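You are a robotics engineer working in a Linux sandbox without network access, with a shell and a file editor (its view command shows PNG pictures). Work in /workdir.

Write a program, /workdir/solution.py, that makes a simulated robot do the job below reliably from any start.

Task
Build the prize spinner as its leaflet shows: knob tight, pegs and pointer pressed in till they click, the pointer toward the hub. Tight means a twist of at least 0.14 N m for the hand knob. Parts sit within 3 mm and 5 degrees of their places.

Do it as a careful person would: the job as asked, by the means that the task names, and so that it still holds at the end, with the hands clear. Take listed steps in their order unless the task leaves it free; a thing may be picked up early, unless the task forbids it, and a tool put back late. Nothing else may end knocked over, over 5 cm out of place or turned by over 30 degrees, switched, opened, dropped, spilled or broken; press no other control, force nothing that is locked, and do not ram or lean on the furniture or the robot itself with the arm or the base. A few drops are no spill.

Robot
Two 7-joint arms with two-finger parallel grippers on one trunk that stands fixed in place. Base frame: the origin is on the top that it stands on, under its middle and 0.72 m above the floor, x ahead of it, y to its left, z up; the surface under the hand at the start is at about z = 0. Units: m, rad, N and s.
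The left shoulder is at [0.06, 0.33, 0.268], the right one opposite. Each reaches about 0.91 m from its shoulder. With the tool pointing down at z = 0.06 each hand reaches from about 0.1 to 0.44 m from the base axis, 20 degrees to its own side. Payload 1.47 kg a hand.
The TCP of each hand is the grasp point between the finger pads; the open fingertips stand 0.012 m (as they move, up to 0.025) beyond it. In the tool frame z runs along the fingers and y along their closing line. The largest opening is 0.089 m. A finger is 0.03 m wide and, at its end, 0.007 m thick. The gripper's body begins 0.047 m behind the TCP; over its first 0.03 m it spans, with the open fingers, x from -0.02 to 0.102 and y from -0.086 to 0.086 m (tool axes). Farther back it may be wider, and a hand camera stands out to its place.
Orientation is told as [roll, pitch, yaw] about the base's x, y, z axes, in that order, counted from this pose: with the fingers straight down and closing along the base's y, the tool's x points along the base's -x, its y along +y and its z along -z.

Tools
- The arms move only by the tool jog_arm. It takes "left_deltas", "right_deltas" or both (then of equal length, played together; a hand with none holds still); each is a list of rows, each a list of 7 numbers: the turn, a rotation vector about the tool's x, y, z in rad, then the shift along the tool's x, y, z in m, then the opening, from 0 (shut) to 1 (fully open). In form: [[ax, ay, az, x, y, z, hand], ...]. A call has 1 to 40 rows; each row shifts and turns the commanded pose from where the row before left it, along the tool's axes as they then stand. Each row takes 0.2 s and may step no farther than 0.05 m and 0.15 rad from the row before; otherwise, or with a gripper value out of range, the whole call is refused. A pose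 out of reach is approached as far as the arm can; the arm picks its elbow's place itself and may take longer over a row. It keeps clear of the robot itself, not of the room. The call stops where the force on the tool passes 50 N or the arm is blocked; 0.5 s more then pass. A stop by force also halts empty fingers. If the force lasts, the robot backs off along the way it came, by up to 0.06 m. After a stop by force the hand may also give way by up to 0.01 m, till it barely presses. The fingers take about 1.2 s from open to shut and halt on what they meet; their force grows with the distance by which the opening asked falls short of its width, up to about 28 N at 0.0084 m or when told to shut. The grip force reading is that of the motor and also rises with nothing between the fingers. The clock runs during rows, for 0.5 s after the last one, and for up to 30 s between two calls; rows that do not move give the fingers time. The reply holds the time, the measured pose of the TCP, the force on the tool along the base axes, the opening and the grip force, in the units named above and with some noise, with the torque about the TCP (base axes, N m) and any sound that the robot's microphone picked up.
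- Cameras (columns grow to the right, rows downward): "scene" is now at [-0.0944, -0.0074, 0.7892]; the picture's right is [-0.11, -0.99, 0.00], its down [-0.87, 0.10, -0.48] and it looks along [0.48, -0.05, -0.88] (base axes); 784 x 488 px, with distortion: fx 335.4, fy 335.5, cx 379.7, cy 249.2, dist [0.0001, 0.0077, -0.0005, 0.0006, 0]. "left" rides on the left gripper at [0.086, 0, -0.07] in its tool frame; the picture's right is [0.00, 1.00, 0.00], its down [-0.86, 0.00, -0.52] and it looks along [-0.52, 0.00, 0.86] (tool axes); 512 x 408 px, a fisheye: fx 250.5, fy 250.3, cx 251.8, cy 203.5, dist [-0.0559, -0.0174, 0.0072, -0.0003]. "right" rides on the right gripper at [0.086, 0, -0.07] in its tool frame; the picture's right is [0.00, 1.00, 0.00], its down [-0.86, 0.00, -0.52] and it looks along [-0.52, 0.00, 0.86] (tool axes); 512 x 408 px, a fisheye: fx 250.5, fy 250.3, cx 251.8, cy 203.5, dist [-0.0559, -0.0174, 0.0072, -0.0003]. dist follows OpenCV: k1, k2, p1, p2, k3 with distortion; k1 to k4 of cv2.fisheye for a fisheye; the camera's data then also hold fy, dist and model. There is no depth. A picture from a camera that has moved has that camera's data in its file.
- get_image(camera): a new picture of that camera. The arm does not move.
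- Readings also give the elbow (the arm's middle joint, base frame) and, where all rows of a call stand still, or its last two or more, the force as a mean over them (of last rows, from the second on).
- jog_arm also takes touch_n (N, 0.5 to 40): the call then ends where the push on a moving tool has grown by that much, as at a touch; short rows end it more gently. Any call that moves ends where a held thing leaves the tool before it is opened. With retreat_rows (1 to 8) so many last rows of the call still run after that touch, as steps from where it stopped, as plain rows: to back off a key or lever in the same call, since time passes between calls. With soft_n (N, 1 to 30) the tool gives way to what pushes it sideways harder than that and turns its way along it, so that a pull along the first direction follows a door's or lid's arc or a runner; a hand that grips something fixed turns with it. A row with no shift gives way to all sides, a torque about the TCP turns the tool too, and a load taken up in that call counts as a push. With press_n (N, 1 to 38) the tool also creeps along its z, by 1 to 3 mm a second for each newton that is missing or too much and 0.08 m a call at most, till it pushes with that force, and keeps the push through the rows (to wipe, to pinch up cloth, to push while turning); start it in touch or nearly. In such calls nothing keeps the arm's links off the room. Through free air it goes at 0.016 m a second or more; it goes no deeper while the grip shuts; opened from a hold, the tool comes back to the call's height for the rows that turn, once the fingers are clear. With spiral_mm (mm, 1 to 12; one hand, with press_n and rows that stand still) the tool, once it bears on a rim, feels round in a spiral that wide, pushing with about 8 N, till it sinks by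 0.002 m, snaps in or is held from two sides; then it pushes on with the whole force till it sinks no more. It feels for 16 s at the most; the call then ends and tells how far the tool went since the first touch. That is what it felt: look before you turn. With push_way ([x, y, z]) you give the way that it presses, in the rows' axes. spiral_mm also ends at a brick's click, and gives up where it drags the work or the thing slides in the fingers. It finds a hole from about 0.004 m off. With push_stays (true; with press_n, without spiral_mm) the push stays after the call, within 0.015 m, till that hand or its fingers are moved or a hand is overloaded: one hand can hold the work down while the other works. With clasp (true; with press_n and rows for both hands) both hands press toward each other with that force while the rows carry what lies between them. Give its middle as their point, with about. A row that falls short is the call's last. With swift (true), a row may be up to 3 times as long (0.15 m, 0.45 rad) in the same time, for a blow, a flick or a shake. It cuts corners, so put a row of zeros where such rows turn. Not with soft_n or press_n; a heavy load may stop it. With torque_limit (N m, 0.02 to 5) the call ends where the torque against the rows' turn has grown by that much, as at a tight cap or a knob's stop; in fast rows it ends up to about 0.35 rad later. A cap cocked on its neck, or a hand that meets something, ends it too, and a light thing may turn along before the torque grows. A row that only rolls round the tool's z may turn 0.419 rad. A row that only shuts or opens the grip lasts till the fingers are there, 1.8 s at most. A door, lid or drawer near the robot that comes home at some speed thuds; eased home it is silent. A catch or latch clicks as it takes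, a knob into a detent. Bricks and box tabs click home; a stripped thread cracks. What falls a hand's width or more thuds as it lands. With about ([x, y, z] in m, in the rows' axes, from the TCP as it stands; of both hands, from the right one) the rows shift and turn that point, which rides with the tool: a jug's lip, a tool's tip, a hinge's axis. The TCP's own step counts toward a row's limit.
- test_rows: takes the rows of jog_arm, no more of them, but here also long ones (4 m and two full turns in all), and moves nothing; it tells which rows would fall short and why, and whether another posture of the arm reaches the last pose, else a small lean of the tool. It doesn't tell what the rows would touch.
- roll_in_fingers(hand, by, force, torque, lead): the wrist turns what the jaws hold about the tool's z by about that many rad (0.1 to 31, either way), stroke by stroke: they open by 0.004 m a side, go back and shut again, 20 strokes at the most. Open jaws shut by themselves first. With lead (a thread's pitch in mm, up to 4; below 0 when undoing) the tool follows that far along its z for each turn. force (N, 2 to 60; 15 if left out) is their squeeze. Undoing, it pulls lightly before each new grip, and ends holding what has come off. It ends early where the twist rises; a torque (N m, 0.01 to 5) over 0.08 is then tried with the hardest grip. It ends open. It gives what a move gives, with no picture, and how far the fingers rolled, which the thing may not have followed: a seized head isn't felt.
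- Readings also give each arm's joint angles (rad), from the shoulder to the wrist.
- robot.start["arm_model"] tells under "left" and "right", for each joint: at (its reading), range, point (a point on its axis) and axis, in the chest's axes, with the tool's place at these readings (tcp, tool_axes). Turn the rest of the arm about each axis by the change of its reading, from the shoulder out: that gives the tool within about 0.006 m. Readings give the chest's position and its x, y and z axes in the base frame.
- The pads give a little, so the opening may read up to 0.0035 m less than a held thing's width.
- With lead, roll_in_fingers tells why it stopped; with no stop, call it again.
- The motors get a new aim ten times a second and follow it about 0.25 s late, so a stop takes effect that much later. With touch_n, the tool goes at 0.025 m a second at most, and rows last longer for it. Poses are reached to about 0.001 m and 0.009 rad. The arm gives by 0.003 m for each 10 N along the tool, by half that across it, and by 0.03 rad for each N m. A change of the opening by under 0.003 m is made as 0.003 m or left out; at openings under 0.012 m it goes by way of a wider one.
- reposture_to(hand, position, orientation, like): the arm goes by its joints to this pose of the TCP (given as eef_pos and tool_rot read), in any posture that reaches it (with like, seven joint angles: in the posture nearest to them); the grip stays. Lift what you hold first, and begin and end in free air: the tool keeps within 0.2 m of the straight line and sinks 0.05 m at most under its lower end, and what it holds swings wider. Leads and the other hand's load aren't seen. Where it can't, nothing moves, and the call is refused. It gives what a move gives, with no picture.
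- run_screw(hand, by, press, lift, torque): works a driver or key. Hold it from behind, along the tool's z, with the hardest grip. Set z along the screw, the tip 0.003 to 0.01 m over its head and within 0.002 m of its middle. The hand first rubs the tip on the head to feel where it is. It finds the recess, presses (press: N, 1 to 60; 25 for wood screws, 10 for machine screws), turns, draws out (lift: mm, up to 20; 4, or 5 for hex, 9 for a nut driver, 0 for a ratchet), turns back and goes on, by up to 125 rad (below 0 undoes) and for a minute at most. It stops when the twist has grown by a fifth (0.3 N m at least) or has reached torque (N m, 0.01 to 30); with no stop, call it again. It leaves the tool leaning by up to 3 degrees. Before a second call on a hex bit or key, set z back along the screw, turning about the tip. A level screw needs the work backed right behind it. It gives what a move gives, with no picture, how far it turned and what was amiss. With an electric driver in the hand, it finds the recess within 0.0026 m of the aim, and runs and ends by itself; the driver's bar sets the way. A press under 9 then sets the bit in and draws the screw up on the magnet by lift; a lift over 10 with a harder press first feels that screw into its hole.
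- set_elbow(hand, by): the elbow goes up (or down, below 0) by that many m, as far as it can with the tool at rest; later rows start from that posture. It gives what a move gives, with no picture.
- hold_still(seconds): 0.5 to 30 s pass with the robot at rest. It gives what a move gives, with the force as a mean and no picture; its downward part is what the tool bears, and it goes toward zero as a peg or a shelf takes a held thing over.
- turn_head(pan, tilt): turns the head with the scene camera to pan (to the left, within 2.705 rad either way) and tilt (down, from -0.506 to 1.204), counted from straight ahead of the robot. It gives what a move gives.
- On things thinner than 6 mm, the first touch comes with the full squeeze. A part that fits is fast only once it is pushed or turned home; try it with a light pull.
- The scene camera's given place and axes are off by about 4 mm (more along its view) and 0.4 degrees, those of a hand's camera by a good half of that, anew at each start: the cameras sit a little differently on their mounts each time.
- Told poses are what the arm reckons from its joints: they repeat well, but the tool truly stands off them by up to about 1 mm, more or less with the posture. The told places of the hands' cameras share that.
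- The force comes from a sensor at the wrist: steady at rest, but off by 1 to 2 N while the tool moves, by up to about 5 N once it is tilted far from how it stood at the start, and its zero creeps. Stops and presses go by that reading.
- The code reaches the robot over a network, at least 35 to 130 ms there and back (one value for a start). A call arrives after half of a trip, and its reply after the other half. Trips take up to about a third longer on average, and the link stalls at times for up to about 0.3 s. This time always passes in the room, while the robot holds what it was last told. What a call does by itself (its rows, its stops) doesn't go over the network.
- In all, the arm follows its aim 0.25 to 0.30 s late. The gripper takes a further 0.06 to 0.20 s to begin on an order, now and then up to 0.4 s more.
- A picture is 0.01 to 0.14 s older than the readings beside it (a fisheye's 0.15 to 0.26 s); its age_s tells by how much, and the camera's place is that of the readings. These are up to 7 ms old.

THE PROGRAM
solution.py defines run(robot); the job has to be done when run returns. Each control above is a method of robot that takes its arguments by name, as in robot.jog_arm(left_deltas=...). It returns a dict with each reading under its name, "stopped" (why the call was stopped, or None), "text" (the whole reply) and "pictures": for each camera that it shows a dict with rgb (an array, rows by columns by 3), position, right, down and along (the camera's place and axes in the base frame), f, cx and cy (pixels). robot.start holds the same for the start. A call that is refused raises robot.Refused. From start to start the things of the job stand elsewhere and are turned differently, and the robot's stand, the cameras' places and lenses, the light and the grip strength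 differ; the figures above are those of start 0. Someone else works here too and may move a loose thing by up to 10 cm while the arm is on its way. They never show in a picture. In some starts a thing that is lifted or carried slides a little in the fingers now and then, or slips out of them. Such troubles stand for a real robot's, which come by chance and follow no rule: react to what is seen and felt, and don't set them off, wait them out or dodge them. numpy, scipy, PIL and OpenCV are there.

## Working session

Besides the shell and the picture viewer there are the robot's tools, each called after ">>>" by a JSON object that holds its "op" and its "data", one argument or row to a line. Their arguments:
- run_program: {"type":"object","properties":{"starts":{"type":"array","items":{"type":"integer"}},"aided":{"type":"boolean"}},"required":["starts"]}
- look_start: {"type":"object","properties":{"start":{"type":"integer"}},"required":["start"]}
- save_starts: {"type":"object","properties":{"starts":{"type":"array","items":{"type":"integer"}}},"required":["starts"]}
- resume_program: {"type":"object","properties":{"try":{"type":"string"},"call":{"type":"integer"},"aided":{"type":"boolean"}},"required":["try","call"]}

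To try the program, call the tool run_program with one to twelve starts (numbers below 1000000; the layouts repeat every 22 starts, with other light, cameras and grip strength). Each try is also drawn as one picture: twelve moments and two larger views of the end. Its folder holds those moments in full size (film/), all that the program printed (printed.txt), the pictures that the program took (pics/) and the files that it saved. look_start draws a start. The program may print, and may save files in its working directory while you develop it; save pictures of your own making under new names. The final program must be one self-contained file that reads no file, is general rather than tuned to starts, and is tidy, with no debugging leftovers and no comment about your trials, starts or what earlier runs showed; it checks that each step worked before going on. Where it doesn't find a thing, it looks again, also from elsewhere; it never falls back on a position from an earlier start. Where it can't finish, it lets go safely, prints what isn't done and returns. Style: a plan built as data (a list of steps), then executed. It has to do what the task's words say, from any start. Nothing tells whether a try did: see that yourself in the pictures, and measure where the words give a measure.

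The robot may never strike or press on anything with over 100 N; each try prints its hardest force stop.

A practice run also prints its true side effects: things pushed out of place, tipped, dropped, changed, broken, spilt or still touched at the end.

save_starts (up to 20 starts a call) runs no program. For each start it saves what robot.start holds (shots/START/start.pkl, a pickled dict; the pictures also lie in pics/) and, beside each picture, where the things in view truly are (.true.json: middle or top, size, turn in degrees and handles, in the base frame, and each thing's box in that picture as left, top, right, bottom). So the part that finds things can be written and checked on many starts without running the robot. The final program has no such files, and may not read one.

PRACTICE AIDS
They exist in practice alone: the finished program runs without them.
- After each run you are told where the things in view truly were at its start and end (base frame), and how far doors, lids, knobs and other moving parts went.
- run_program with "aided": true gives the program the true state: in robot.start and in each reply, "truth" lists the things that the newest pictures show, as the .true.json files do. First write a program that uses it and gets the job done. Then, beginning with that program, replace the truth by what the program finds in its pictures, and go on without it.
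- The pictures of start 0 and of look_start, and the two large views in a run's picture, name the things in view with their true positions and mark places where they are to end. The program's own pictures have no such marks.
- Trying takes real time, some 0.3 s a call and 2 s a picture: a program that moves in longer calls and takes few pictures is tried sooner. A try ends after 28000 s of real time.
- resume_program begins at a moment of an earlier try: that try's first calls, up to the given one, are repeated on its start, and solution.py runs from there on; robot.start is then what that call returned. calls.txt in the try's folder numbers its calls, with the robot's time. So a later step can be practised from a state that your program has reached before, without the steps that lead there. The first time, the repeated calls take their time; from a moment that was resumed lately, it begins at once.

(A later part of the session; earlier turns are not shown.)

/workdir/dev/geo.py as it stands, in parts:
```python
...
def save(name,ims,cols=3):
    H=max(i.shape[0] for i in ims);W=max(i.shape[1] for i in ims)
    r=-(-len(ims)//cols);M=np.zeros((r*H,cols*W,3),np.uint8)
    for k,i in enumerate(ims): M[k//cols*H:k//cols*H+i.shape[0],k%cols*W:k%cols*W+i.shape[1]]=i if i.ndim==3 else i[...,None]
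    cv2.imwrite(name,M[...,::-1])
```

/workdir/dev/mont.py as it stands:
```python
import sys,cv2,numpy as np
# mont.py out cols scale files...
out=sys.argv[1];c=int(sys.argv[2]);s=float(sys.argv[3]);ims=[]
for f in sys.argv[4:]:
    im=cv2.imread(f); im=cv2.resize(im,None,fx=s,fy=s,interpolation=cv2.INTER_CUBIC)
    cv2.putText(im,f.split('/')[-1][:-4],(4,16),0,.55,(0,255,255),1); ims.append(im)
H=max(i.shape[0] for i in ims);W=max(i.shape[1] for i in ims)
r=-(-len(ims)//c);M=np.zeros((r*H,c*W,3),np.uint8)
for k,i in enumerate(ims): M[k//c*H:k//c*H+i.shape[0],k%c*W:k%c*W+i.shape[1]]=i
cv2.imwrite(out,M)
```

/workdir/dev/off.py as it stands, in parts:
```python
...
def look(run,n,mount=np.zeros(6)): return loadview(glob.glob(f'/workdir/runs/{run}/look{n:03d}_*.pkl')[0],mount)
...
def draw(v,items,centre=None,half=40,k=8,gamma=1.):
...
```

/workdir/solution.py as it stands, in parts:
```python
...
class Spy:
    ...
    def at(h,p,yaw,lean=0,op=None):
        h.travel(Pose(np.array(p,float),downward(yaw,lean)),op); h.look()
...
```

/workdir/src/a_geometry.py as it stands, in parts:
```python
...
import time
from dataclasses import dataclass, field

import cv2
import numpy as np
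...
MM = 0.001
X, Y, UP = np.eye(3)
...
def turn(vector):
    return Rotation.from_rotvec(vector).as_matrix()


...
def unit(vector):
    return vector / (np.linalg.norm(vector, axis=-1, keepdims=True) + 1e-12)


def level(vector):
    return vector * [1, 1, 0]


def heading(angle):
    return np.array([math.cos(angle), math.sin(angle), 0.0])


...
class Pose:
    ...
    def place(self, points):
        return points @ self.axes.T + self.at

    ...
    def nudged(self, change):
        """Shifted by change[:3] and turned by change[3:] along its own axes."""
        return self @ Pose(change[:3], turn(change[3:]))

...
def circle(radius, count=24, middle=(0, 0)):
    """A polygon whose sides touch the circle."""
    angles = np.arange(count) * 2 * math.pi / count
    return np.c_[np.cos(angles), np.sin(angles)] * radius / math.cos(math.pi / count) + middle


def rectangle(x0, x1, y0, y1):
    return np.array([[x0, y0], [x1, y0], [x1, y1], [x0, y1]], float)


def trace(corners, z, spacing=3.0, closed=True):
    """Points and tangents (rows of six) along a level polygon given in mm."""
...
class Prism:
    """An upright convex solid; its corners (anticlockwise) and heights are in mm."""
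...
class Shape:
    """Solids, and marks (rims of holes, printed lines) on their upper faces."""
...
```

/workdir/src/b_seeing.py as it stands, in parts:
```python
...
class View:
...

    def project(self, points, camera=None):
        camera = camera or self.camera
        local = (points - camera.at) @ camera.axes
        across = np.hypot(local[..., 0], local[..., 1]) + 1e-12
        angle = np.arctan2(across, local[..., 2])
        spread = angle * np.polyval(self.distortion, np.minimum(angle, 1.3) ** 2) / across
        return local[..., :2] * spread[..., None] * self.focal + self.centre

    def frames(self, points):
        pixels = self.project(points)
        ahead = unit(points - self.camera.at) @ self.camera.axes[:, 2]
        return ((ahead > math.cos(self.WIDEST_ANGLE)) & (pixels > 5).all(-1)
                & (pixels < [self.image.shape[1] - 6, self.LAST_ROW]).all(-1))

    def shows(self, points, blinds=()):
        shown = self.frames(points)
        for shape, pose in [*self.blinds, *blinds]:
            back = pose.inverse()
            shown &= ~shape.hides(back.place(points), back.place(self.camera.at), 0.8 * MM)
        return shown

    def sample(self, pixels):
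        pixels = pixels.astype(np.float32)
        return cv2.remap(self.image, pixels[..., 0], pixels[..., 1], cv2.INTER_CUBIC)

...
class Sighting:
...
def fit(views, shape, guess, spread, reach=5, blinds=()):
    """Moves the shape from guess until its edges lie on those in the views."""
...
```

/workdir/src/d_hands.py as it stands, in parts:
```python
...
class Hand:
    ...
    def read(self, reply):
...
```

View /workdir/v/a.png

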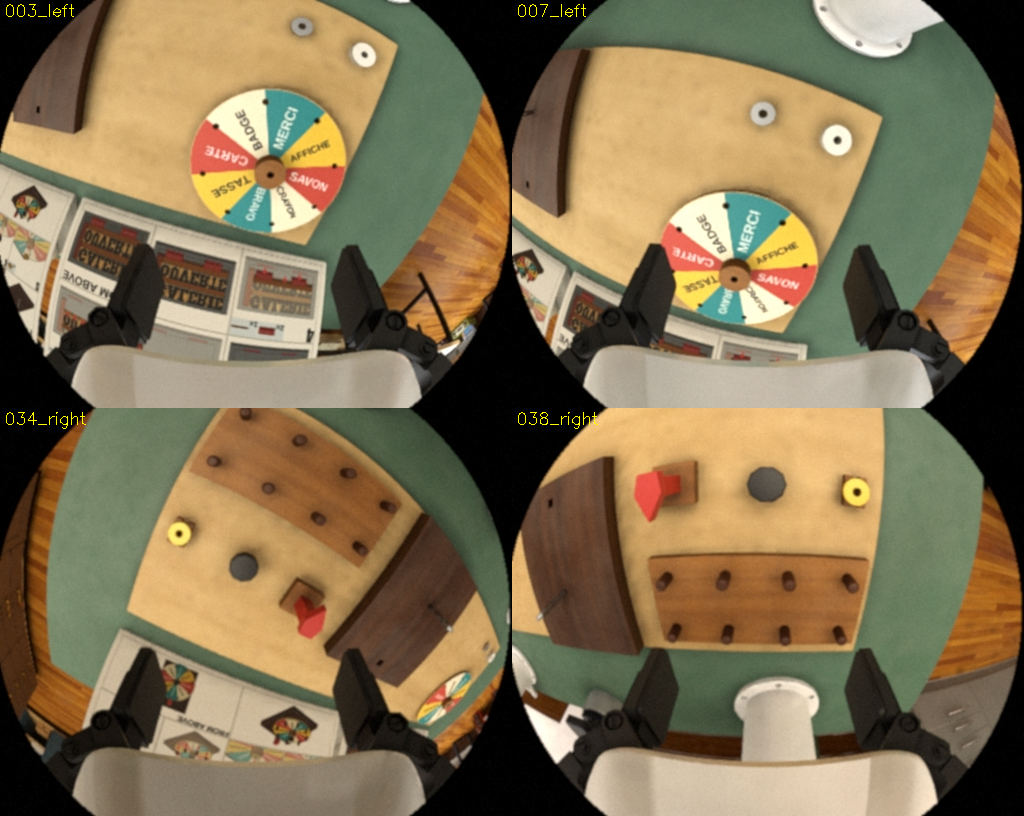

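```bash
cd /workdir; cat > src/c_kit.py <<'EOF'


# ------------------------------------------------------------------- the kit

TABLE, BOARD, RACK, RAILS, DECK = 0.0, 0.012, 0.014, 0.020, 0.036     # heights that things stand at

SLIDE = [5 * MM, 5 * MM, 0, 0, 0, 0]
SLIDE_AND_TURN = [5 * MM, 5 * MM, 0, 0, 0, 0.1]
FREE = [10 * MM] * 3 + [0.05] * 3


@dataclass
class Part:
    """A piece of the kit.  Its origin lies on its axis, at its lower end."""
    name: str
    shape: Shape
    face: Prism             # the solid whose top face is searched for
    swatches: tuple         # (points, colour range) pairs that tell it from other things
    rests: tuple            # heights at which it may stand
    turns: tuple = (0.0,)   # the turns that are searched
    cell: float = 1 * MM


def swatch(corners, z, brightness, red, blue):
    """A colour relative to the board: ranges of brightness, log red/green and log blue/green."""
    return trace(corners, z, 100)[:, :3], np.array([brightness, red, blue])


def ring(name, radius, height, rests, *colour):
    body = Prism(circle(radius), 0, height)
    swatches = (swatch(circle(0.7 * radius, 12), height, *colour),
                swatch(circle(1.5, 4), height, (0, 0.7), (-9, 9), (-9, 9)))
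    return Part(name, Shape([body], [trace(circle(4.1, 12), height)]), body, swatches, rests)


SECTOR = math.pi / 4
HOLES = np.array([0.080 * heading((k + 0.5) * SECTOR) + 0.009 * UP for k in range(8)])
SOCKET = np.array([0.113, 0.0, 0.0])


def make_wheel():
    disc, hub = Prism(circle(95, 72), 0, 9, 8), Prism(circle(17.8), 9, 26.6)
    marks = [trace(circle(4.25, 12), 26.6)]
    for hole in HOLES[:, :2] / MM:
        marks.append(trace(circle(3.5, 10, hole), 9))
        marks += [trace(np.outer(span, unit(hole)), 9, 4, False) for span in ((42, 74), (86, 92))]
    teal, red = ((0.4, 1.2), (-1.5, -0.45), (0.1, 0.7)), ((0.35, 1.2), (0.35, 1.3), (-0.1, 0.6))
    spots = np.array([heading(a)[:2] * r for a in (-0.25, 0.25, math.pi - 0.25, math.pi + 0.25) for r in (62, 88)])
    swatches = tuple((np.c_[points, np.full(len(points), 9)] * MM, np.array(colour))
                     for points, colour in ((spots, teal), (spots[:, ::-1], red)))
    return Part("wheel", Shape([hub], marks, [disc]), disc, swatches, (BOARD,), cell=2.5 * MM)


def make_plinth():
    slab = Prism(rectangle(-90, 140, -90, 90), -22, 0, 8)
    shape = Shape([slab, Prism(circle(3.85, 12), 0, 54.8)], [trace(rectangle(107.7, 118.3, -5.3, 5.3), 0, 1.5)])
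    wood = swatch(circle(70, 12, (25, 0)), 0, (0.25, 0.8), (-0.15, 0.3), (0.05, 0.45))
    return Part("plinth", shape, slab, (wood,), (DECK,), tuple(np.radians(np.arange(-88, 90, 2))), 2.5 * MM)


def make_pointer():
    corners = np.array([[-24.6, 0], [-4.2, -10.9], [11.8, -7.9], [11.8, 7.9], [-4.2, 10.9]])
    head = Prism(corners, 52.5, 64, 2)
    shape = Shape([head, Prism(rectangle(-7.8, 7.8, -7.8, 7.8), 12.5, 52.5), Prism(rectangle(-5, 5, -5, 5), 0, 12.5, 2)])
    red = swatch(0.5 * corners, 64, (0.25, 1.1), (0.45, 1.8), (0, 0.6))
    return Part("pointer", shape, head, (red,), (RACK,), tuple(np.radians(np.arange(-180, 180, 10))))


def make_peg():
    body = Prism(circle(5.8), 8, 27.4, 1.5, domed=True)
    wood = swatch(circle(2.5, 6), 28.5, (0.12, 0.95), (-0.2, 0.5), (-0.3, 0.45))
    return Part("peg", Shape([body, Prism(circle(3.1, 16), 0, 8, 1.5)]), body, (wood,), (RACK,), cell=0.7 * MM)


def make_knob():
    body = Prism(circle(15.2), 10.6, 20.5)
    grey = [swatch(circle(r, 12), 20.5, (0.1, 0.75), (-0.35, 0.05), (0.15, 0.55)) for r in (2, 10)]
    return Part("knob", Shape([body], plain=[Prism(circle(8.5), 0, 10.6)]), body, tuple(grey), (BOARD, TABLE))


PLINTH, WHEEL, POINTER, PEG, KNOB = make_plinth(), make_wheel(), make_pointer(), make_peg(), make_knob()
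COLLAR = ring("collar", 14.9, 14, (BOARD, TABLE), (1.0, 2.4), (-0.35, 0), (0.15, 0.55))
BEARING = ring("bearing", 11.6, 9, (BOARD, TABLE), (0.55, 2.2), (-0.35, 0), (0.15, 0.55))
WASHER = ring("washer", 12.7, 4, (RAILS, BOARD, TABLE), (0.25, 1.7), (-0.35, 0.35), (-1.5, 0.1))


# ------------------------------------------------------------------- finding

def has_colours(view, part, pose, blinds=()):
    for points, (brightness, red, blue) in part.swatches:
        points = pose.place(points)
        points = points[view.shows(points, blinds)]
        if len(points) < 2:
            return False
        colour = (np.median(view.sample(view.project(points)[None])[0], axis=0).clip(0) + 2) / view.board_colour
        values = colour.mean(), *np.log(colour[[0, 2]] / colour[1])
        if not all(low <= value <= high for value, (low, high) in zip(values, (brightness, red, blue))):
            return False
    return True


def outline_places(view, part, rest, middle, reach, count):
    """Poses within reach of middle at which the picture's edges best follow the part's top face."""
    outline = part.face.top
    margin = math.ceil(np.linalg.norm(outline[:, :2], axis=1).max() / part.cell) + 1
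    half = math.ceil(reach / part.cell) + margin
    offsets = np.arange(-half, half + 1) * part.cell
    grid = np.dstack([*np.meshgrid(middle[0] + offsets, middle[1] + offsets), np.full([len(offsets)] * 2, rest)])
    lifted = grid + UP * outline[0, 2]
    plan = cv2.GaussianBlur(view.sample(view.project(lifted)), (0, 0), 0.8)
    slope = cv2.Sobel(plan, cv2.CV_32F, 1, 0, scale=1 / 8) + 1j * cv2.Sobel(plan, cv2.CV_32F, 0, 1, scale=1 / 8)
    floor = (2 + 0.02 * plan.mean(2)) ** 2
    grain = view.frames(lifted) * (slope ** 2).sum(2) / ((abs(slope) ** 2).sum(2) + floor)
    grain = np.dstack([grain.real, grain.imag]).astype(np.float32)
    scores = []
    for angle in part.turns:
        points, along = outline[:, :3] @ turn(UP * angle).T, outline[:, 3:] @ turn(UP * angle).T
        across = -(along[:, 0] + 1j * along[:, 1]) ** 2
        stencil = np.zeros((2 * margin + 1, 2 * margin + 1, 2), np.float32)
        columns, rows = (np.round(points[:, :2] / part.cell).astype(int) + margin).T
        np.add.at(stencil, (rows, columns), np.c_[across.real, across.imag] / len(points))
        scores.append(cv2.matchTemplate(grain, stencil, cv2.TM_CCORR))
    best, which = np.max(scores, axis=0), np.argmax(scores, axis=0)
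    rows, columns = np.nonzero((best == cv2.dilate(best, np.ones((7, 7)))) & (best > 0.15))
    return [Pose(grid[rows[i] + margin, columns[i] + margin], turn(UP * part.turns[which[rows[i], columns[i]]]))
            for i in np.argsort(-best[rows, columns])[:count]]


def settle_wheel(view, guess, spread, blinds=()):
    """Fits the wheel in the turn, nearest to that of guess, at which its colours come right."""
    sightings = [fit([view], WHEEL.shape, guess.nudged(np.r_[0, 0, 0, UP * angle]), spread, 5, blinds)
                 for angle in np.radians([0, -15, 15, -7, 7, 22])]
    best = max(sightings, key=lambda sighting: sighting.support)
    for sectors in (0, 1, -1, 2):
        pose = best.pose.nudged(np.r_[0, 0, 0, UP * sectors * SECTOR])
        if has_colours(view, WHEEL, pose, blinds):
            return Sighting(pose, best.support, best.count)
    return Sighting(guess, 0.0, 0)


def find(view, part, middle, reach, blinds=(), rests=None):
    """Every such part that stands within reach of middle, the clearest first."""
    found = []
    for rest in rests or part.rests:
        for pose in outline_places(view, part, rest, middle, reach, 60 if part.cell <= MM else 4):
            if part is WHEEL:
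                found.append(settle_wheel(view, pose, SLIDE_AND_TURN, blinds))
            elif has_colours(view, part, pose, blinds):
                sunk = [(Shape([Prism(circle(40), -20, 8)]), pose)] if rest == RACK else []
                spread = SLIDE_AND_TURN if len(part.turns) > 1 else SLIDE
                found.append(fit([view], part.shape, pose, spread, 3, [*blinds, *sunk]))
    distinct = []
    for sighting in sorted(found, key=lambda sighting: -sighting.support):
        if (sighting.support > 0.55 and sighting.count >= 15 and has_colours(view, part, sighting.pose, blinds)
                and all(np.linalg.norm(level(sighting.pose.at - other.pose.at)) > 0.012 for other in distinct)):
            distinct.append(sighting)
    return distinct
EOF
python3 - <<'EOF'
import re
p='/workdir/src/b_seeing.py'; s=open(p).read()
s=s.replace('''    def project(self, points, camera=None):''','''    @cached_property
    def board_colour(self):
        """The colour of the tan board, against which other colours are judged."""
        pixels = self.image[:self.LAST_ROW:4, ::4].reshape(-1, 3) + 1
        green, blue = pixels[:, 1:].T / pixels[:, 0]
        tan = pixels[(green > 0.72) & (green < 1.03) & (blue > 0.36) & (blue < 0.72) & (pixels[:, 0] > 70)]
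        if len(tan) < 50:
            return np.array([200.0, 170.0, 115.0])
        return np.median(tan[tan[:, 1] >= np.percentile(tan[:, 1], 40)], axis=0)

    def project(self, points, camera=None):''',1)
open(p,'w').write(s)
p='/workdir/src/a_geometry.py'; s=open(p).read()
s=s.replace('from dataclasses import dataclass, field\n','from dataclasses import dataclass, field\nfrom functools import cached_property\n')
open(p,'w').write(s)
EOF
cat > dev/t3.py <<'EOF'
exec(open('/workdir/dev/off.py').read())
import collections
parts=[COLLAR,BEARING,WHEEL,PLINTH,WASHER,KNOB,PEG,POINTER]
if len(sys.argv)>1: parts=[p for p in parts if p.name in sys.argv[1:]]
off={'plinth':-.025,'pointer':.0065}
for p in parts:
  good=[];bad=[];miss=[];T=[]
  for s in range(12):
    for n in range(16):
      v=look(f'019_start{s}',n)
      t0=time.time(); f=find(v,p,v.camera.at,.25); T.append(time.time()-t0)
      tr=[np.r_[t['centre'][:2],0]+off.get(p.name,0)*heading(np.radians(t['yaw']+90)) for t in v.truth if t['name'].endswith(p.name)]
      for g in f:
        d=min([np.linalg.norm(level(g.pose.at)-t) for t in tr]+[9])
        (good if d<.008 else bad).append((s,n,g.support,g.count,*(g.pose.at*1e3),d*1e3))
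      for t in tr:
        top=t+UP*(p.rests[0]+p.face.top[0,2]); 
        if unit(v.camera.at-top)[2]>.72 and v.shows(top+np.array([[0,0,0],[.015,0,0],[-.015,0,0],[0,.015,0],[0,-.015,0]])).all() and not any(np.linalg.norm(level(g.pose.at)-t)<.008 for g in f): miss.append((s,n,*(t[:2]*1e3).round()))
  good=np.array(good)
  print(p.name,'good',len(good),'support',np.percentile(good[:,2],[0,5,50]),'err',np.percentile(good[:,-1],[50,100]),'z',collections.Counter(good[:,6].round()),'time',round(np.mean(T),2))
  print(' bad',len(bad)); 
  if bad: print(np.array(bad)[np.argsort(-np.array(bad)[:,2])][:8])
  print(' miss',len(miss),[tuple(map(int,m)) for m in miss[:12]])
EOF
(python3 dev/t3.py collar bearing wheel plinth > v/o1.txt 2>&1 &  python3 dev/t3.py washer knob peg pointer > v/o2.txt 2>&1; wait); cat v/o1.txt v/o2.txt
```

```text
collar good 61 support [0.82 0.85 0.91] err [2.43 7.4 ] z Counter({np.float64(12.0): 49, np.float64(0.0): 12}) time 0.26
 bad 11
[[  9.     0.     0.94  58.   229.52 326.38   0.     8.21]
 [  4.     7.     0.64  57.   240.19 244.81   0.    75.41]
 [  0.     7.     0.63  57.   227.31 245.49   0.    76.72]
 [  4.     0.     0.62  57.   240.79 246.4    0.    73.78]
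 [  8.     0.     0.62  57.   232.09 246.8    0.    73.2 ]
 [  2.     0.     0.59  56.   249.25 238.85   0.    74.15]
 [  9.     0.     0.59  57.   228.56 245.16   0.    78.3 ]
 [  4.     1.     0.59  52.   243.24 245.66  12.    74.4 ]]
 miss 1 [(9, 0, 237, 323)]
bearing good 60 support [0.83 0.89 0.95] err [2.53 7.19] z Counter({np.float64(12.0): 40, np.float64(0.0): 20}) time 0.24
 bad 6
[[   4.      1.      0.61   54.    398.56  246.61   12.    152.56]
 [   6.      9.      0.59   51.    377.78 -326.88    0.    578.29]
 [   0.      7.      0.59   54.    384.45  245.42   12.    152.46]
 [   7.      7.      0.56   54.    393.49  257.74   12.    154.5 ]
 [   1.     12.      0.56   44.    373.71 -321.41    0.    598.67]
 [   4.      7.      0.55   55.    396.25  246.48   12.    150.26]]
 miss 0 []
wheel good 48 support [0.85 0.9  0.97] err [2.49 4.07] z Counter({np.float64(12.0): 48}) time 0.4
 bad 0
 miss 0 []
plinth good 56 support [0.57 0.64 0.89] err [2.46 7.59] z Counter({np.float64(36.0): 56}) time 0.58
 bad 6
[[  10.      8.      0.6   171.    290.21 -100.41   36.     10.01]
 [   9.     14.      0.6   180.    285.29  -89.89   36.      8.72]
 [  11.      4.      0.59  133.    588.94   40.33   36.    327.54]
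 [   6.     15.      0.58  210.    352.31  -94.23   36.     59.31]
 [   5.     15.      0.57  208.    261.28  -75.7    36.     15.84]
 [   0.      8.      0.56  172.    279.87 -100.72   36.     17.18]]
 miss 2 [(3, 5, 274, -72), (3, 6, 274, -72)]
washer good 69 support [0.66 0.72 0.88] err [3.09 7.59] z Counter({np.float64(20.0): 43, np.float64(12.0): 26}) time 0.62
 bad 187
[[   4.      8.      0.88   50.    400.   -407.76    0.     12.91]
 [   4.     12.      0.86   50.    395.59 -407.02   12.      8.59]
 [   1.     14.      0.83   50.    347.13 -403.1     0.     13.06]
 [   7.     14.      0.78   50.    353.38 -408.34    0.     18.03]
 [   6.     12.      0.76   50.    405.61 -423.35    0.     24.41]
 [   1.      8.      0.75   50.    354.56 -224.18   12.    167.82]
 [   4.     14.      0.74   51.    380.29 -412.31    0.     12.08]
 [   9.     14.      0.74   51.    370.35 -415.64    0.     18.92]]
 miss 1 [(4, 8, 388, -403)]
knob good 74 support [0.63 0.68 0.88] err [2.02 5.86] z Counter({np.float64(12.0): 68, np.float64(0.0): 6}) time 0.27
 bad 46
[[  11.      6.      0.93   42.    394.36 -326.72    0.     15.22]
 [   7.      6.      0.93   42.    372.18 -327.62    0.     16.42]
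 [   9.      6.      0.9    42.    386.89 -336.52    0.     15.67]
 [   1.     12.      0.88   19.    365.08 -317.21    0.      9.62]
 [   4.      8.      0.88   42.    396.4  -325.8     0.      8.43]
 [   3.      6.      0.88   42.    366.28 -325.92    0.     14.37]
 [   1.      6.      0.87   42.    364.75 -323.25    0.     12.73]
 [   5.      6.      0.83   42.    384.1  -325.92    0.     17.43]]
 miss 3 [(4, 8, 388, -325), (8, 11, 376, -324), (9, 11, 381, -322)]
peg good 612 support [0.61 0.94 1.  ] err [2.31 7.97] z Counter({np.float64(14.0): 612}) time 0.4
 bad 595
[[  10.     10.      1.     36.    281.36 -411.33   14.      8.74]
 [   5.     14.      1.     17.    236.1  -291.27   14.     12.38]
 [  10.     11.      1.     36.    283.26 -354.31   14.      8.07]
 [  10.     11.      1.     30.    223.9  -291.95   14.      9.16]
 [  10.     13.      1.     19.    299.58 -289.16   14.      8.17]
 [  10.     14.      1.     36.    283.59 -417.65   14.      9.98]
 [  10.     11.      1.     28.    222.   -352.52   14.      9.13]
 [   4.     14.      1.     36.    304.17 -395.35   14.      8.73]]
 miss 0 []
pointer good 68 support [0.6  0.66 0.91] err [1.88 4.66] z Counter({np.float64(14.0): 68}) time 1.17
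 bad 17
[[  11.     15.      0.76  126.    542.97 -115.07   14.    196.33]
 [   7.     15.      0.74  126.    546.02 -111.98   14.    213.9 ]
 [   5.     15.      0.73  126.    546.94 -113.29   14.    205.37]
 [   7.      5.      0.69   82.    508.02 -291.13   14.    148.83]
 [  11.      5.      0.66   82.    505.05 -290.36   14.    131.42]
 [   6.     15.      0.63  127.    543.52 -158.55   14.    182.05]
 [   5.      5.      0.63   83.    503.93 -291.03   14.    139.16]
 [   4.      0.      0.6   123.    504.02   41.07   14.    307.04]]
 miss 0 []
```

```bash
cd /workdir; cat > dev/t3.py <<'EOF'
exec(open('/workdir/dev/off.py').read())
import collections
parts=[COLLAR,BEARING,WHEEL,PLINTH,WASHER,KNOB,PEG,POINTER]
if len(sys.argv)>1: parts=[p for p in parts if p.name in sys.argv[1:]]
off={'plinth':-.025,'pointer':.0065}
for p in parts:
  good=[];bad=[];miss=[];T=[];crops=[]
  for s in range(0,12):
    allt={}
    V=[look(f'019_start{s}',n) for n in range(16)]
    for v in V:
      for t in v.truth: allt[(t['name'],*t['centre'])]=t
    tr=[np.r_[t['centre'][:2],0]+off.get(p.name,0)*heading(np.radians(t['yaw']+90)) for t in allt.values() if t['name'].endswith(p.name)]
    for n,v in enumerate(V):
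      t0=time.time(); f=find(v,p,v.camera.at,.2); T.append(time.time()-t0)
      for g in f:
        d=min([np.linalg.norm(level(g.pose.at)-t) for t in tr]+[9])
        (good if d<.02 else bad).append((s,n,g.support,g.count,*(g.pose.at*1e3),d*1e3))
        if d>=.02: crops.append((g.support,draw(v,[(p.shape,g.pose)],g.pose.at+UP*p.face.top[0,2]/2,25 if p.cell<=MM else 100,3 if p.cell<=MM else .75)))
      for t in tr:
        top=t+UP*(p.rests[0]+p.face.top[0,2]); 
        if unit(v.camera.at-top)[2]>.72 and np.linalg.norm(level(v.camera.at-top))<.19 and v.shows(top+np.array([[0,0,0],[.015,0,0],[-.015,0,0],[0,.015,0],[0,-.015,0]])).all() and not any(np.linalg.norm(level(g.pose.at)-t)<.02 for g in f): miss.append((s,n,*(t[:2]*1e3).round()))
  good=np.array(good)
  print(p.name,'good',len(good),'support',np.percentile(good[:,2],[0,5,50]),'err',np.percentile(good[:,-1],[50,100]).round(1),'z',dict(collections.Counter(map(int,good[:,6].round()))),'time',round(np.mean(T),2))
  print(' bad',len(bad),np.sort([b[2] for b in bad])[::-1][[0,min(len(bad)-1,5),len(bad)//2]] if bad else '');
  print(' miss',len(miss),[tuple(map(int,m)) for m in miss[:8]])
  if crops:
    crops.sort(key=lambda c:-c[0]); crops=[c[1] for c in crops[:14]]; crops+=[crops[0]*0]*(14-len(crops))
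    save(f'/workdir/v/bad_{p.name}.png',np.vstack([np.hstack(crops[:7]),np.hstack(crops[7:])]))
EOF
grep -n "def save" -A3 dev/geo.py; (python3 dev/t3.py washer > v/o1.txt 2>&1 &  python3 dev/t3.py knob peg  > v/o2.txt 2>&1; wait); cat v/o1.txt v/o2.txt
```

```text
43:def save(name,ims,cols=3):
44-    H=max(i.shape[0] for i in ims);W=max(i.shape[1] for i in ims)
45-    r=-(-len(ims)//cols);M=np.zeros((r*H,cols*W,3),np.uint8)
46-    for k,i in enumerate(ims): M[k//cols*H:k//cols*H+i.shape[0],k%cols*W:k%cols*W+i.shape[1]]=i if i.ndim==3 else i[...,None]
washer good 82 support [0.56 0.66 0.86] err [ 3.7 19.8] z {12: 29, 20: 43, 0: 10} time 0.47
 bad 138 [0.76 0.7  0.58]
 miss 0 []
knob good 64 support [0.63 0.67 0.87] err [2.3 9.7] z {12: 53, 0: 11} time 0.16
 bad 1 [0.56 0.56 0.56]
 miss 1 [(8, 11, 376, -324)]
peg good 670 support [0.55 0.58 1.  ] err [ 3. 20.] z {14: 670} time 0.33
 bad 395 [0.9  0.86 0.61]
 miss 0 []
```

```bash
cd /workdir; sed -i "s|save(f'/workdir/v/bad_{p.name}.png',np.vstack.*|save(f'/workdir/v/bad_{p.name}.png',crops,7)|" dev/t3.py; sed -i 's/range(0,12)/range(0,12,2)/' dev/t3.py; sed -n 47,48p dev/geo.py; (python3 dev/t3.py washer > v/o1.txt 2>&1 &  python3 dev/t3.py peg  > v/o2.txt 2>&1; wait); cat v/o1.txt v/o2.txt;  python3 dev/mont.py v/a.png 1 1 v/bad_washer.png v/bad_peg.png
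```

```text
    cv2.imwrite(name,M[...,::-1])
washer good 41 support [0.56 0.66 0.86] err [ 3.7 19.8] z {12: 13, 20: 23, 0: 5} time 0.52
 bad 80 [0.76 0.66 0.58]
 miss 0 []
peg good 328 support [0.55 0.59 1.  ] err [ 3. 20.] z {14: 328} time 0.35
 bad 227 [0.86 0.79 0.61]
 miss 0 []
```

View /workdir/v/a.png

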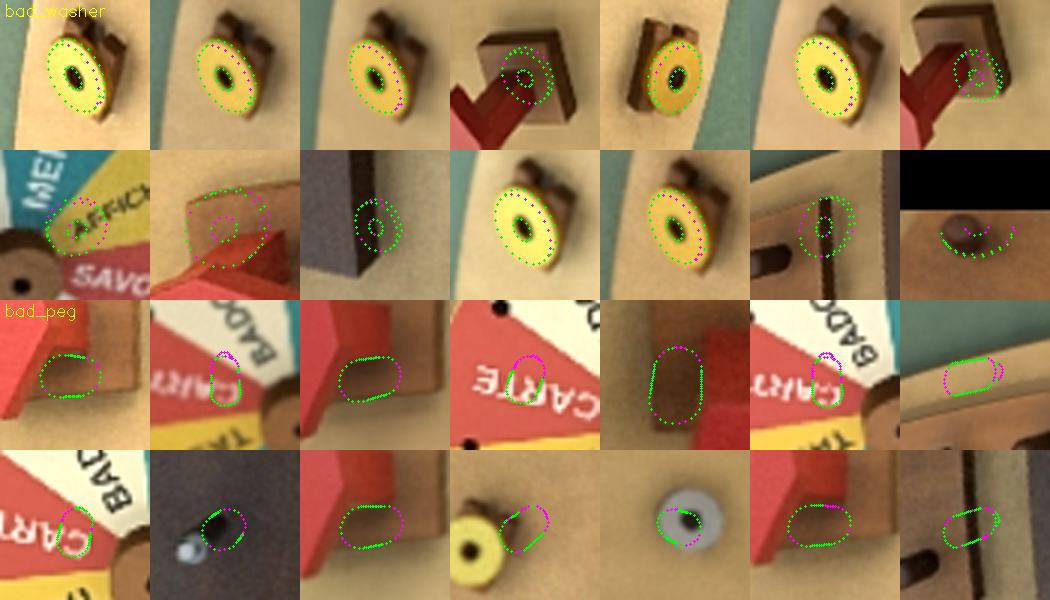

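```bash
cd /workdir; python3 - <<'EOF'
p='/workdir/src/c_kit.py'; s=open(p).read()
s=s.replace('''    rests: tuple            # heights at which it may stand
''','''    rests: tuple            # heights at which it may stand, the usual one first
    clarity: float          # the least support for a sighting
    bored: bool = False
''')
s=s.replace('''    swatches = (swatch(circle(0.7 * radius, 12), height, *colour),
                swatch(circle(1.5, 4), height, (0, 0.7), (-9, 9), (-9, 9)))
    return Part(name, Shape([body], [trace(circle(4.1, 12), height)]), body, swatches, rests)''','''    shape = Shape([body], [trace(circle(4.1, 12), height)])
    return Part(name, shape, body, (swatch(circle(0.7 * radius, 12), height, *colour),), rests, 0.65, bored=True)''')
s=s.replace('swatches, (BOARD,), cell=2.5','swatches, (BOARD,), 0.65, cell=2.5')
s=s.replace('(wood,), (DECK,), tuple(np.radians(np.arange(-88, 90, 2))), 2.5 * MM)','(wood,), (DECK,), 0.62, turns=np.radians(np.arange(-88, 90, 2)), cell=2.5 * MM)')
s=s.replace('(red,), (RACK,), tuple(np.radians(np.arange(-180, 180, 10))))','(red,), (RACK,), 0.6, turns=np.radians(np.arange(-180, 180, 10)))')
s=s.replace('(wood,), (RACK,), cell=0.7','(wood,), (RACK,), 0.88, cell=0.7')
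s=s.replace('tuple(grey), (BOARD, TABLE))','tuple(grey), (BOARD, TABLE), 0.6)')
s=s.replace('''def has_colours(view, part, pose, blinds=()):
    for points, (brightness, red, blue) in part.swatches:
        points = pose.place(points)
        points = points[view.shows(points, blinds)]
        if len(points) < 2:
            return False
        colour = (np.median(view.sample(view.project(points)[None])[0], axis=0).clip(0) + 2) / view.board_colour
        values = colour.mean(), *np.log(colour[[0, 2]] / colour[1])
        if not all(low <= value <= high for value, (low, high) in zip(values, (brightness, red, blue))):
            return False
    return True
''','''def colours(view, points):
    """Brightness, log red/green and log blue/green at the points, relative to the board."""
    rgb = (view.sample(view.project(points)[None])[0].clip(0) + 2) / view.board_colour
    return np.c_[rgb.mean(1), np.log(rgb[:, [0, 2]] / rgb[:, [1]])]


def has_colours(view, part, pose, blinds=()):
    for points, limits in part.swatches:
        points = pose.place(points)
        points = points[view.shows(points, blinds)]
        if len(points) < 2:
            return False
        seen = colours(view, points)
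        if np.mean(((seen >= limits[:, 0]) & (seen <= limits[:, 1])).all(1)) < 0.7:
            return False
    if part.bored:
        bore = pose.place(trace(circle(1.5, 4), part.face.top[0, 2] / MM)[:, :3])
        return colours(view, bore)[:, 0].min() < 0.55 * np.percentile(seen[:, 0], 20)
    return True
''')
s=s.replace('''    found = []
    for rest in rests or part.rests:''','''    def merit(sighting):
        return sighting.support + 0.12 * (abs(sighting.pose.at[2] - part.rests[0]) < MM)

    def direction(sighting):
        return unit(sighting.pose.at + UP * part.face.top[0, 2] - view.camera.at)

    found = []
    for rest in rests or part.rests:''')
s=s.replace('''    for sighting in sorted(found, key=lambda sighting: -sighting.support):
        if (sighting.support > 0.55 and sighting.count >= 15 and has_colours(view, part, sighting.pose, blinds)
                and all(np.linalg.norm(level(sighting.pose.at - other.pose.at)) > 0.012 for other in distinct)):''','''    for sighting in sorted(found, key=merit, reverse=True):
        if (sighting.support > part.clarity and sighting.count >= 15 and has_colours(view, part, sighting.pose, blinds)
                and all(np.linalg.norm(direction(sighting) - direction(other)) > 0.05 for other in distinct)):''')
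open(p,'w').write(s)
EOF
sed -i 's/range(0,12,2)/range(0,12)/' dev/t3.py; rm -f v/bad_*; (python3 dev/t3.py collar bearing plinth washer > v/o1.txt 2>&1 &  python3 dev/t3.py knob peg pointer wheel > v/o2.txt 2>&1; wait); cat v/o1.txt v/o2.txt; ls v/bad_*
```

```text
collar good 64 support [0.82 0.84 0.91] err [2.3 4.8] z {12: 64} time 0.17
 bad 0 
 miss 0 []
bearing good 60 support [0.83 0.86 0.92] err [2.3 4.3] z {12: 55, 0: 5} time 0.16
 bad 0 
 miss 0 []
plinth good 27 support [0.63 0.71 0.91] err [2.3 4.4] z {36: 27} time 0.42
 bad 0 
 miss 2 [(3, 5, 274, -72), (3, 6, 274, -72)]
washer good 69 support [0.66 0.7  0.86] err [2.8 9.1] z {20: 57, 12: 12} time 0.26
 bad 0 
 miss 3 [(8, 10, 376, -402), (9, 10, 381, -400), (11, 10, 390, -392)]
wheel good 48 support [0.85 0.9  0.97] err [2.5 4.1] z {12: 48} time 0.36
 bad 0 
 miss 0 []
knob good 64 support [0.63 0.67 0.86] err [2.2 9.7] z {12: 57, 0: 7} time 0.16
 bad 0 
 miss 1 [(8, 11, 376, -324)]
peg good 520 support [0.89 0.97 1.  ] err [ 2.2 12.1] z {14: 520} time 0.28
 bad 3 [0.9  0.89 0.89]
 miss 5 [(1, 13, 210, -332), (3, 12, 216, -274), (3, 13, 216, -274), (4, 12, 243, -288), (10, 12, 233, -293)]
pointer good 66 support [0.61 0.68 0.91] err [1.9 4.7] z {14: 66} time 0.54
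 bad 0 
 miss 1 [(3, 14, 366, -233)]
v/bad_peg.png
```

```bash
cd /workdir; cat > dev/t4.py <<'EOF'
exec(open('/workdir/dev/off.py').read())
crops=[]
off={'plinth':-.025,'pointer':.0065}
for p,L in [(PLINTH,[(3,5,274,-72)]),(WASHER,[(8,10,376,-402),(9,10,381,-400),(11,10,390,-392)]),(KNOB,[(8,11,376,-324)]),(POINTER,[(3,14,366,-233)]),(PEG,[(1,13,210,-332),(3,12,216,-274),(4,12,243,-288),(10,12,233,-293)])]:
  for s,n,x,y in L:
    v=look(f'019_start{s}',n); pose=Pose(np.array([x/1e3,y/1e3,p.rests[0]]))
    sunk = [(Shape([Prism(circle(40), -20, 8)]), pose)] if p.rests[0] == RACK else []
    f=fit([v],p.shape,pose,SLIDE_AND_TURN if len(p.turns)>1 else SLIDE,8,sunk)
    c=colours(v,f.pose.place(p.swatches[0][0]))
    print(p.name,s,n,round(f.support,2),f.count,has_colours(v,p,f.pose),np.percentile(c,[15,85],axis=0).T.ravel(),[ (o.at[:2]*1e3).round() for o in outline_places(v,p,p.rests[0],pose.at,.02,3)])
    crops.append(draw(v,[(p.shape,f.pose,sunk)],pose.at+UP*p.face.top[0,2]*.7,50 if p is not PLINTH else 200,4 if p is not PLINTH else 1)[::2,::2] if 0 else cv2.resize(draw(v,[(p.shape,f.pose,sunk)],pose.at+UP*p.face.top[0,2]*.7,50 if p is not PLINTH else 200,4 if p is not PLINTH else 1),(260,260),interpolation=cv2.INTER_AREA))
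save('v/a.png',crops,5)
EOF
python3 dev/t4.py
```

```text
plinth 3 5 0.52 176 True [0.39 0.61 0.01 0.12 0.15 0.25] [array([276., -74.])]
washer 8 10 0.76 50 False [ 0.37  0.45  0.12  0.14 -0.9  -0.83] [array([ 377., -403.]), array([ 386., -404.])]
washer 9 10 0.86 50 False [ 0.37  0.45  0.13  0.14 -0.86 -0.83] [array([ 378., -398.]), array([ 386., -398.])]
washer 11 10 0.73 49 False [ 0.4   0.46  0.14  0.16 -0.88 -0.85] [array([ 392., -392.]), array([ 370., -411.])]
knob 8 11 0.83 41 True [ 0.26  0.27 -0.17 -0.13  0.32  0.35] [array([ 379., -324.])]
pointer 3 14 0.6 100 True [0.41 0.45 1.09 1.12 0.23 0.26] [array([ 369., -232.]), array([ 371., -213.]), array([ 363., -230.])]
peg 1 13 0.78 37 True [0.4  0.46 0.03 0.12 0.18 0.21] [array([ 209., -334.]), array([ 220., -322.]), array([ 204., -338.])]
peg 3 12 0.86 37 True [0.31 0.37 0.19 0.24 0.11 0.18] [array([ 216., -276.]), array([ 217., -282.]), array([ 217., -287.])]
peg 4 12 0.86 37 True [0.38 0.42 0.14 0.18 0.19 0.22] [array([ 246., -290.]), array([ 231., -298.]), array([ 231., -308.])]
peg 10 12 0.84 37 True [0.32 0.39 0.16 0.2  0.14 0.2 ] [array([ 234., -289.]), array([ 233., -294.]), array([ 216., -303.])]
```

View /workdir/v/a.png

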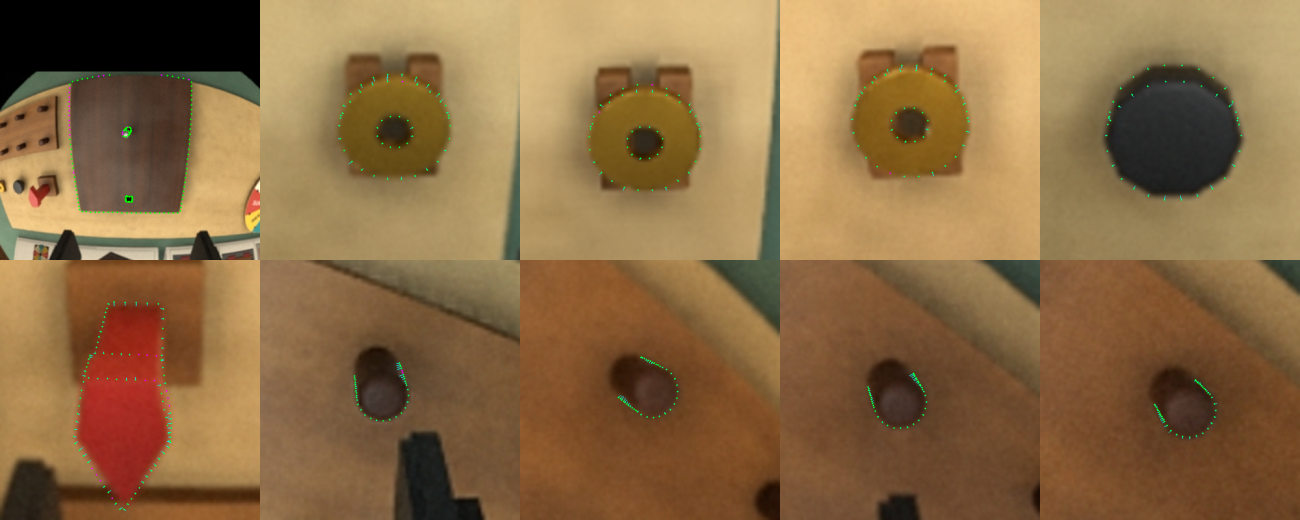

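```bash
cd /workdir; python3 - <<'EOF'
p='/workdir/src/c_kit.py'; s=open(p).read()
s=s.replace('''        bore = pose.place(trace(circle(1.5, 4), part.face.top[0, 2] / MM)[:, :3])
        return colours(view, bore)[:, 0].min() < 0.55 * np.percentile(seen[:, 0], 20)
''','''        bore = colours(view, pose.place(trace(circle(1.5, 4), part.face.top[0, 2] / MM)[:, :3]))
        return bore[:, 0].min() < 0.55 * np.percentile(seen[:, 0], 20) or np.median(bore[:, 2]) > seen[:, 2].max() + 0.3
''')
s=s.replace('''def find(view, part, middle, reach, blinds=(), rests=None):
    """Every such part that stands within reach of middle, the clearest first."""''','''def find(view, part, middle, reach, blinds=(), rests=None):
    """Every such part that stands within reach of middle, the clearest first."""
    clarity = part.clarity - 0.15 * (reach < 0.03)
    spread = ON_BOARD if part.cell > MM else SLIDE_AND_TURN if len(part.turns) > 1 else SLIDE
''')
s=s.replace('''settle_wheel(view, pose, SLIDE_AND_TURN, blinds))''','''settle_wheel(view, pose, spread, blinds))''')
s=s.replace('''                sunk = [(Shape([Prism(circle(40), -20, 8)]), pose)] if rest == RACK else []
                spread = SLIDE_AND_TURN if len(part.turns) > 1 else SLIDE
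                found.append(fit([view], part.shape, pose, spread, 3, [*blinds, *sunk]))''','''                found += [fit([view], part.shape, pose, spread, pixels, [*blinds, *stand(pose)]) for pixels in (3, 5)]''')
s=s.replace('sighting.support > part.clarity and','sighting.support > clarity and')
s=s.replace('FREE = [','ON_BOARD = [5 * MM, 5 * MM, 1 * MM, 0.003, 0.003, 0.1]\nFREE = [')
s=s.replace('''def settle_wheel(''','''def stand(pose):
    """The rack that hides the foot of a part standing in it."""
    return [(RACK_SHAPE, pose)] if abs(pose.at[2] - RACK) < MM else []


def settle_wheel(''')
s=s.replace('''

# ------------------------------------------------------------------- finding''','''RACK_SHAPE = Shape([Prism(circle(40), -20, 6.5)])


# ------------------------------------------------------------------- finding''')
open(p,'w').write(s)
EOF
sed -n 1,200p dev/core0.py | head -70; cat runs/018_start0/printed.txt | head -5 | cut -c1-300; grep -l "roll_in" runs/*/solution.py runs/*/*.py 2>/dev/null | head; ls runs/018_start0 | head -20
```

```text
from scipy.optimize import least_squares
from scipy.ndimage import gaussian_filter1d
def axes(c):
    M=np.array([c['right'],c['down'],c['along']],float); u,s,vt=np.linalg.svd(M); return u@vt
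def project(c,P):
    P=np.asarray(P,float); q=(P-np.array(c['position']))@axes(c).T
    k=c['dist']
    if c['model']=='fisheye':
        r=np.hypot(q[...,0],q[...,1])+1e-12; th=np.arctan2(r,q[...,2]); t2=th*th
        d=th*(1+t2*(k[0]+t2*(k[1]+t2*(k[2]+t2*k[3]))))/r
        return np.stack([c['f']*q[...,0]*d+c['cx'],c['fy']*q[...,1]*d+c['cy']],-1)
    x=q[...,0]/q[...,2];y=q[...,1]/q[...,2];r2=x*x+y*y;d=1+r2*(k[0]+r2*(k[1]+r2*k[4]))
    return np.stack([c['f']*(x*d+2*k[2]*x*y+k[3]*(r2+2*x*x))+c['cx'],c['fy']*(y*d+k[2]*(r2+2*y*y)+2*k[3]*x*y)+c['cy']],-1)
def ray(c,uv):
    uv=np.asarray(uv,float); x=(uv[...,0]-c['cx'])/c['f'];y=(uv[...,1]-c['cy'])/c['fy'];k=c['dist']
    if c['model']=='fisheye':
        rd=np.hypot(x,y)+1e-12; th=rd.copy()
        for _ in range(30):
            t2=th*th; th=rd/(1+t2*(k[0]+t2*(k[1]+t2*(k[2]+t2*k[3]))))
        v=np.stack([np.sin(th)*x/rd,np.sin(th)*y/rd,np.cos(th)],-1)
    else:
        v=np.stack([x,y,np.ones_like(x)],-1)
    return v@axes(c)
def plane(c,uv,z):
    d=ray(c,uv);p=np.array(c['position']);return p+d*((z-p[2])/d[...,2])[...,None]
def tri(obs):
    A=np.zeros((3,3));b=np.zeros(3)
    for c,uv in obs:
        d=ray(c,uv);d/=np.linalg.norm(d);M=np.eye(3)-np.outer(d,d);A+=M;b+=M@np.array(c['position'])
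    return np.linalg.solve(A,b)
def circ(c,r,n,z=0):
    a=np.arange(n)*2*np.pi/n; u=np.stack([np.cos(a),np.sin(a),0*a],1)
    return np.array([c[0],c[1],z])+r*u, np.stack([-u[:,1],u[:,0],0*a],1)
def wheel_parts(rim=.095,rh=.081,rr=.00325,hub=.018):
    out={}
    L=[];H=[]
    for k in range(8):
        a=np.pi/8+k*np.pi/4;u=np.array([np.cos(a),np.sin(a),0]);r=np.r_[np.linspace(.04,.074,14),.088,.091]
        L.append((r[:,None]*u,np.tile(u,(len(r),1)))); H.append(circ(rh*u,rr,12))
    cat=lambda l:(np.concatenate([x[0] for x in l]),np.concatenate([x[1] for x in l]))
    return dict(lines=cat(L),holes=cat(H),rim=circ([0,0],rim,96),bore=circ([0,0],.00425,16,hub))
def edges(c,P,T,reach):
    uv=project(c,P);t=project(c,P+T*1e-4)-uv;t/=np.linalg.norm(t,axis=1)[:,None];n=np.stack([t[:,1],-t[:,0]],1)
    s=np.arange(-reach-2,reach+2.01,.25)
    img=c['rgb'].astype(np.float32);pr=0
    for o in(-.7,0,.7):
        g=(uv[:,None]+s[None,:,None]*n[:,None]+o*t[:,None]).astype(np.float32)
        pr=pr+cv2.remap(img,g[...,0],g[...,1],cv2.INTER_CUBIC)/3
    d=np.linalg.norm(gaussian_filter1d(pr,2.5,axis=1,order=1),axis=2)*4
    w=d*np.exp(-.5*(s/(reach*1.2))**2)*(abs(s)<=reach)
    i=w.argmax(1);k=np.arange(len(P))
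    for _ in range(3):
        i=np.clip(i,1,len(s)-2);i=i+np.argmax([d[k,i-1],d[k,i],d[k,i+1]],0)-1
    i=np.clip(i,1,len(s)-2)
    a,b,e=d[k,i-1],d[k,i],d[k,i+1];off=s[i]+.25*np.clip(.5*(a-e)/np.minimum(a-2*b+e,-1e-6),-1,1)
    return uv+off[:,None]*n,n,b
def place(x,P): return Rot.from_rotvec(x[3:6]).apply(P)+x[:3]
def fit(c,P,T,x,reaches=(6,3,2,1.5)):
    for r in reaches:
        q,n,g=edges(c,place(x,P),Rot.from_rotvec(x[3:6]).apply(T),r);w=np.clip(g/15,0,1)
        f=lambda x:((project(c,place(x,P))-q)*n).sum(1)*w
        x=least_squares(f,x,loss='soft_l1',f_scale=r/8,x_scale=[1e-3]*3+[1e-2]*3).x
    return x,q,n,w,f(x)

_p=wheel_parts(.094,.08,.0035,.018)
WP=np.concatenate([_p[k][0] for k in('lines','holes')]);WT=np.concatenate([_p[k][1] for k in('lines','holes')])
def cam(c,d):
    A=axes(c);c=dict(c);c['position']=c['position']+d[:3]@A;A=Rot.from_rotvec(d[3:6]).as_matrix()@A;c['right'],c['down'],c['along']=A;return c
def calibrate(pics,x):
move right [ 0.2779 -0.0766  0.1764] err [-0.4 -0.2  0.4] [ 0.04 -0.11  0.11] None [0.2, -0.2, -0.1] [0.452, -0.442, 0.401, 2.592, 0.185, 0.962, 0.396] []
move right [ 0.2779 -0.0766  0.1764] err [ 0.1  0.1 -0.1] [-0.17 -0.15 -0.17] None [0.5, -0.1, 0.2] [0.234, -0.483, 0.597, 2.58, 0.312, 0.995, 1.447] []
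move right [ 0.2779 -0.0766  0.1764] err [ 0.2 -0.7 -0.1] [-0.   -0.17 -0.03] None [0.1, -0.1, 0.1] [0.394, -0.447, 0.445, 2.587, 0.225, 0.972, 0.674] []
move right [ 0.39 -0.08  0.15] err [-0.5  0.9  0. ] [-0.   -0.23 -0.32] None [0.3, 0.1, 0.4] [0.25, -0.087, 0.4, 2.37, 0.042, 0.85, 0.625] []
move right [ 0.37  -0.08   0.125] err [0.  0.8 1.2] [-0.   -0.23 -0.32] None [0.2, 0.3, 0.2] [0.265, -0.093, 0.415, 2.454, 0.049, 0.77, 0.649] []
runs/009_start0/solution.py
runs/009_start0/solution.py
calls.txt
film
film.png
pics
printed.txt
ptr0.pkl
ptr0.png
ptr1.pkl
ptr1.png
ptr10.pkl
ptr10.png
ptr11.pkl
ptr11.png
ptr2.pkl
ptr2.png
ptr3.pkl
ptr3.png
ptr4.pkl
ptr4.png
ptr5.pkl
```

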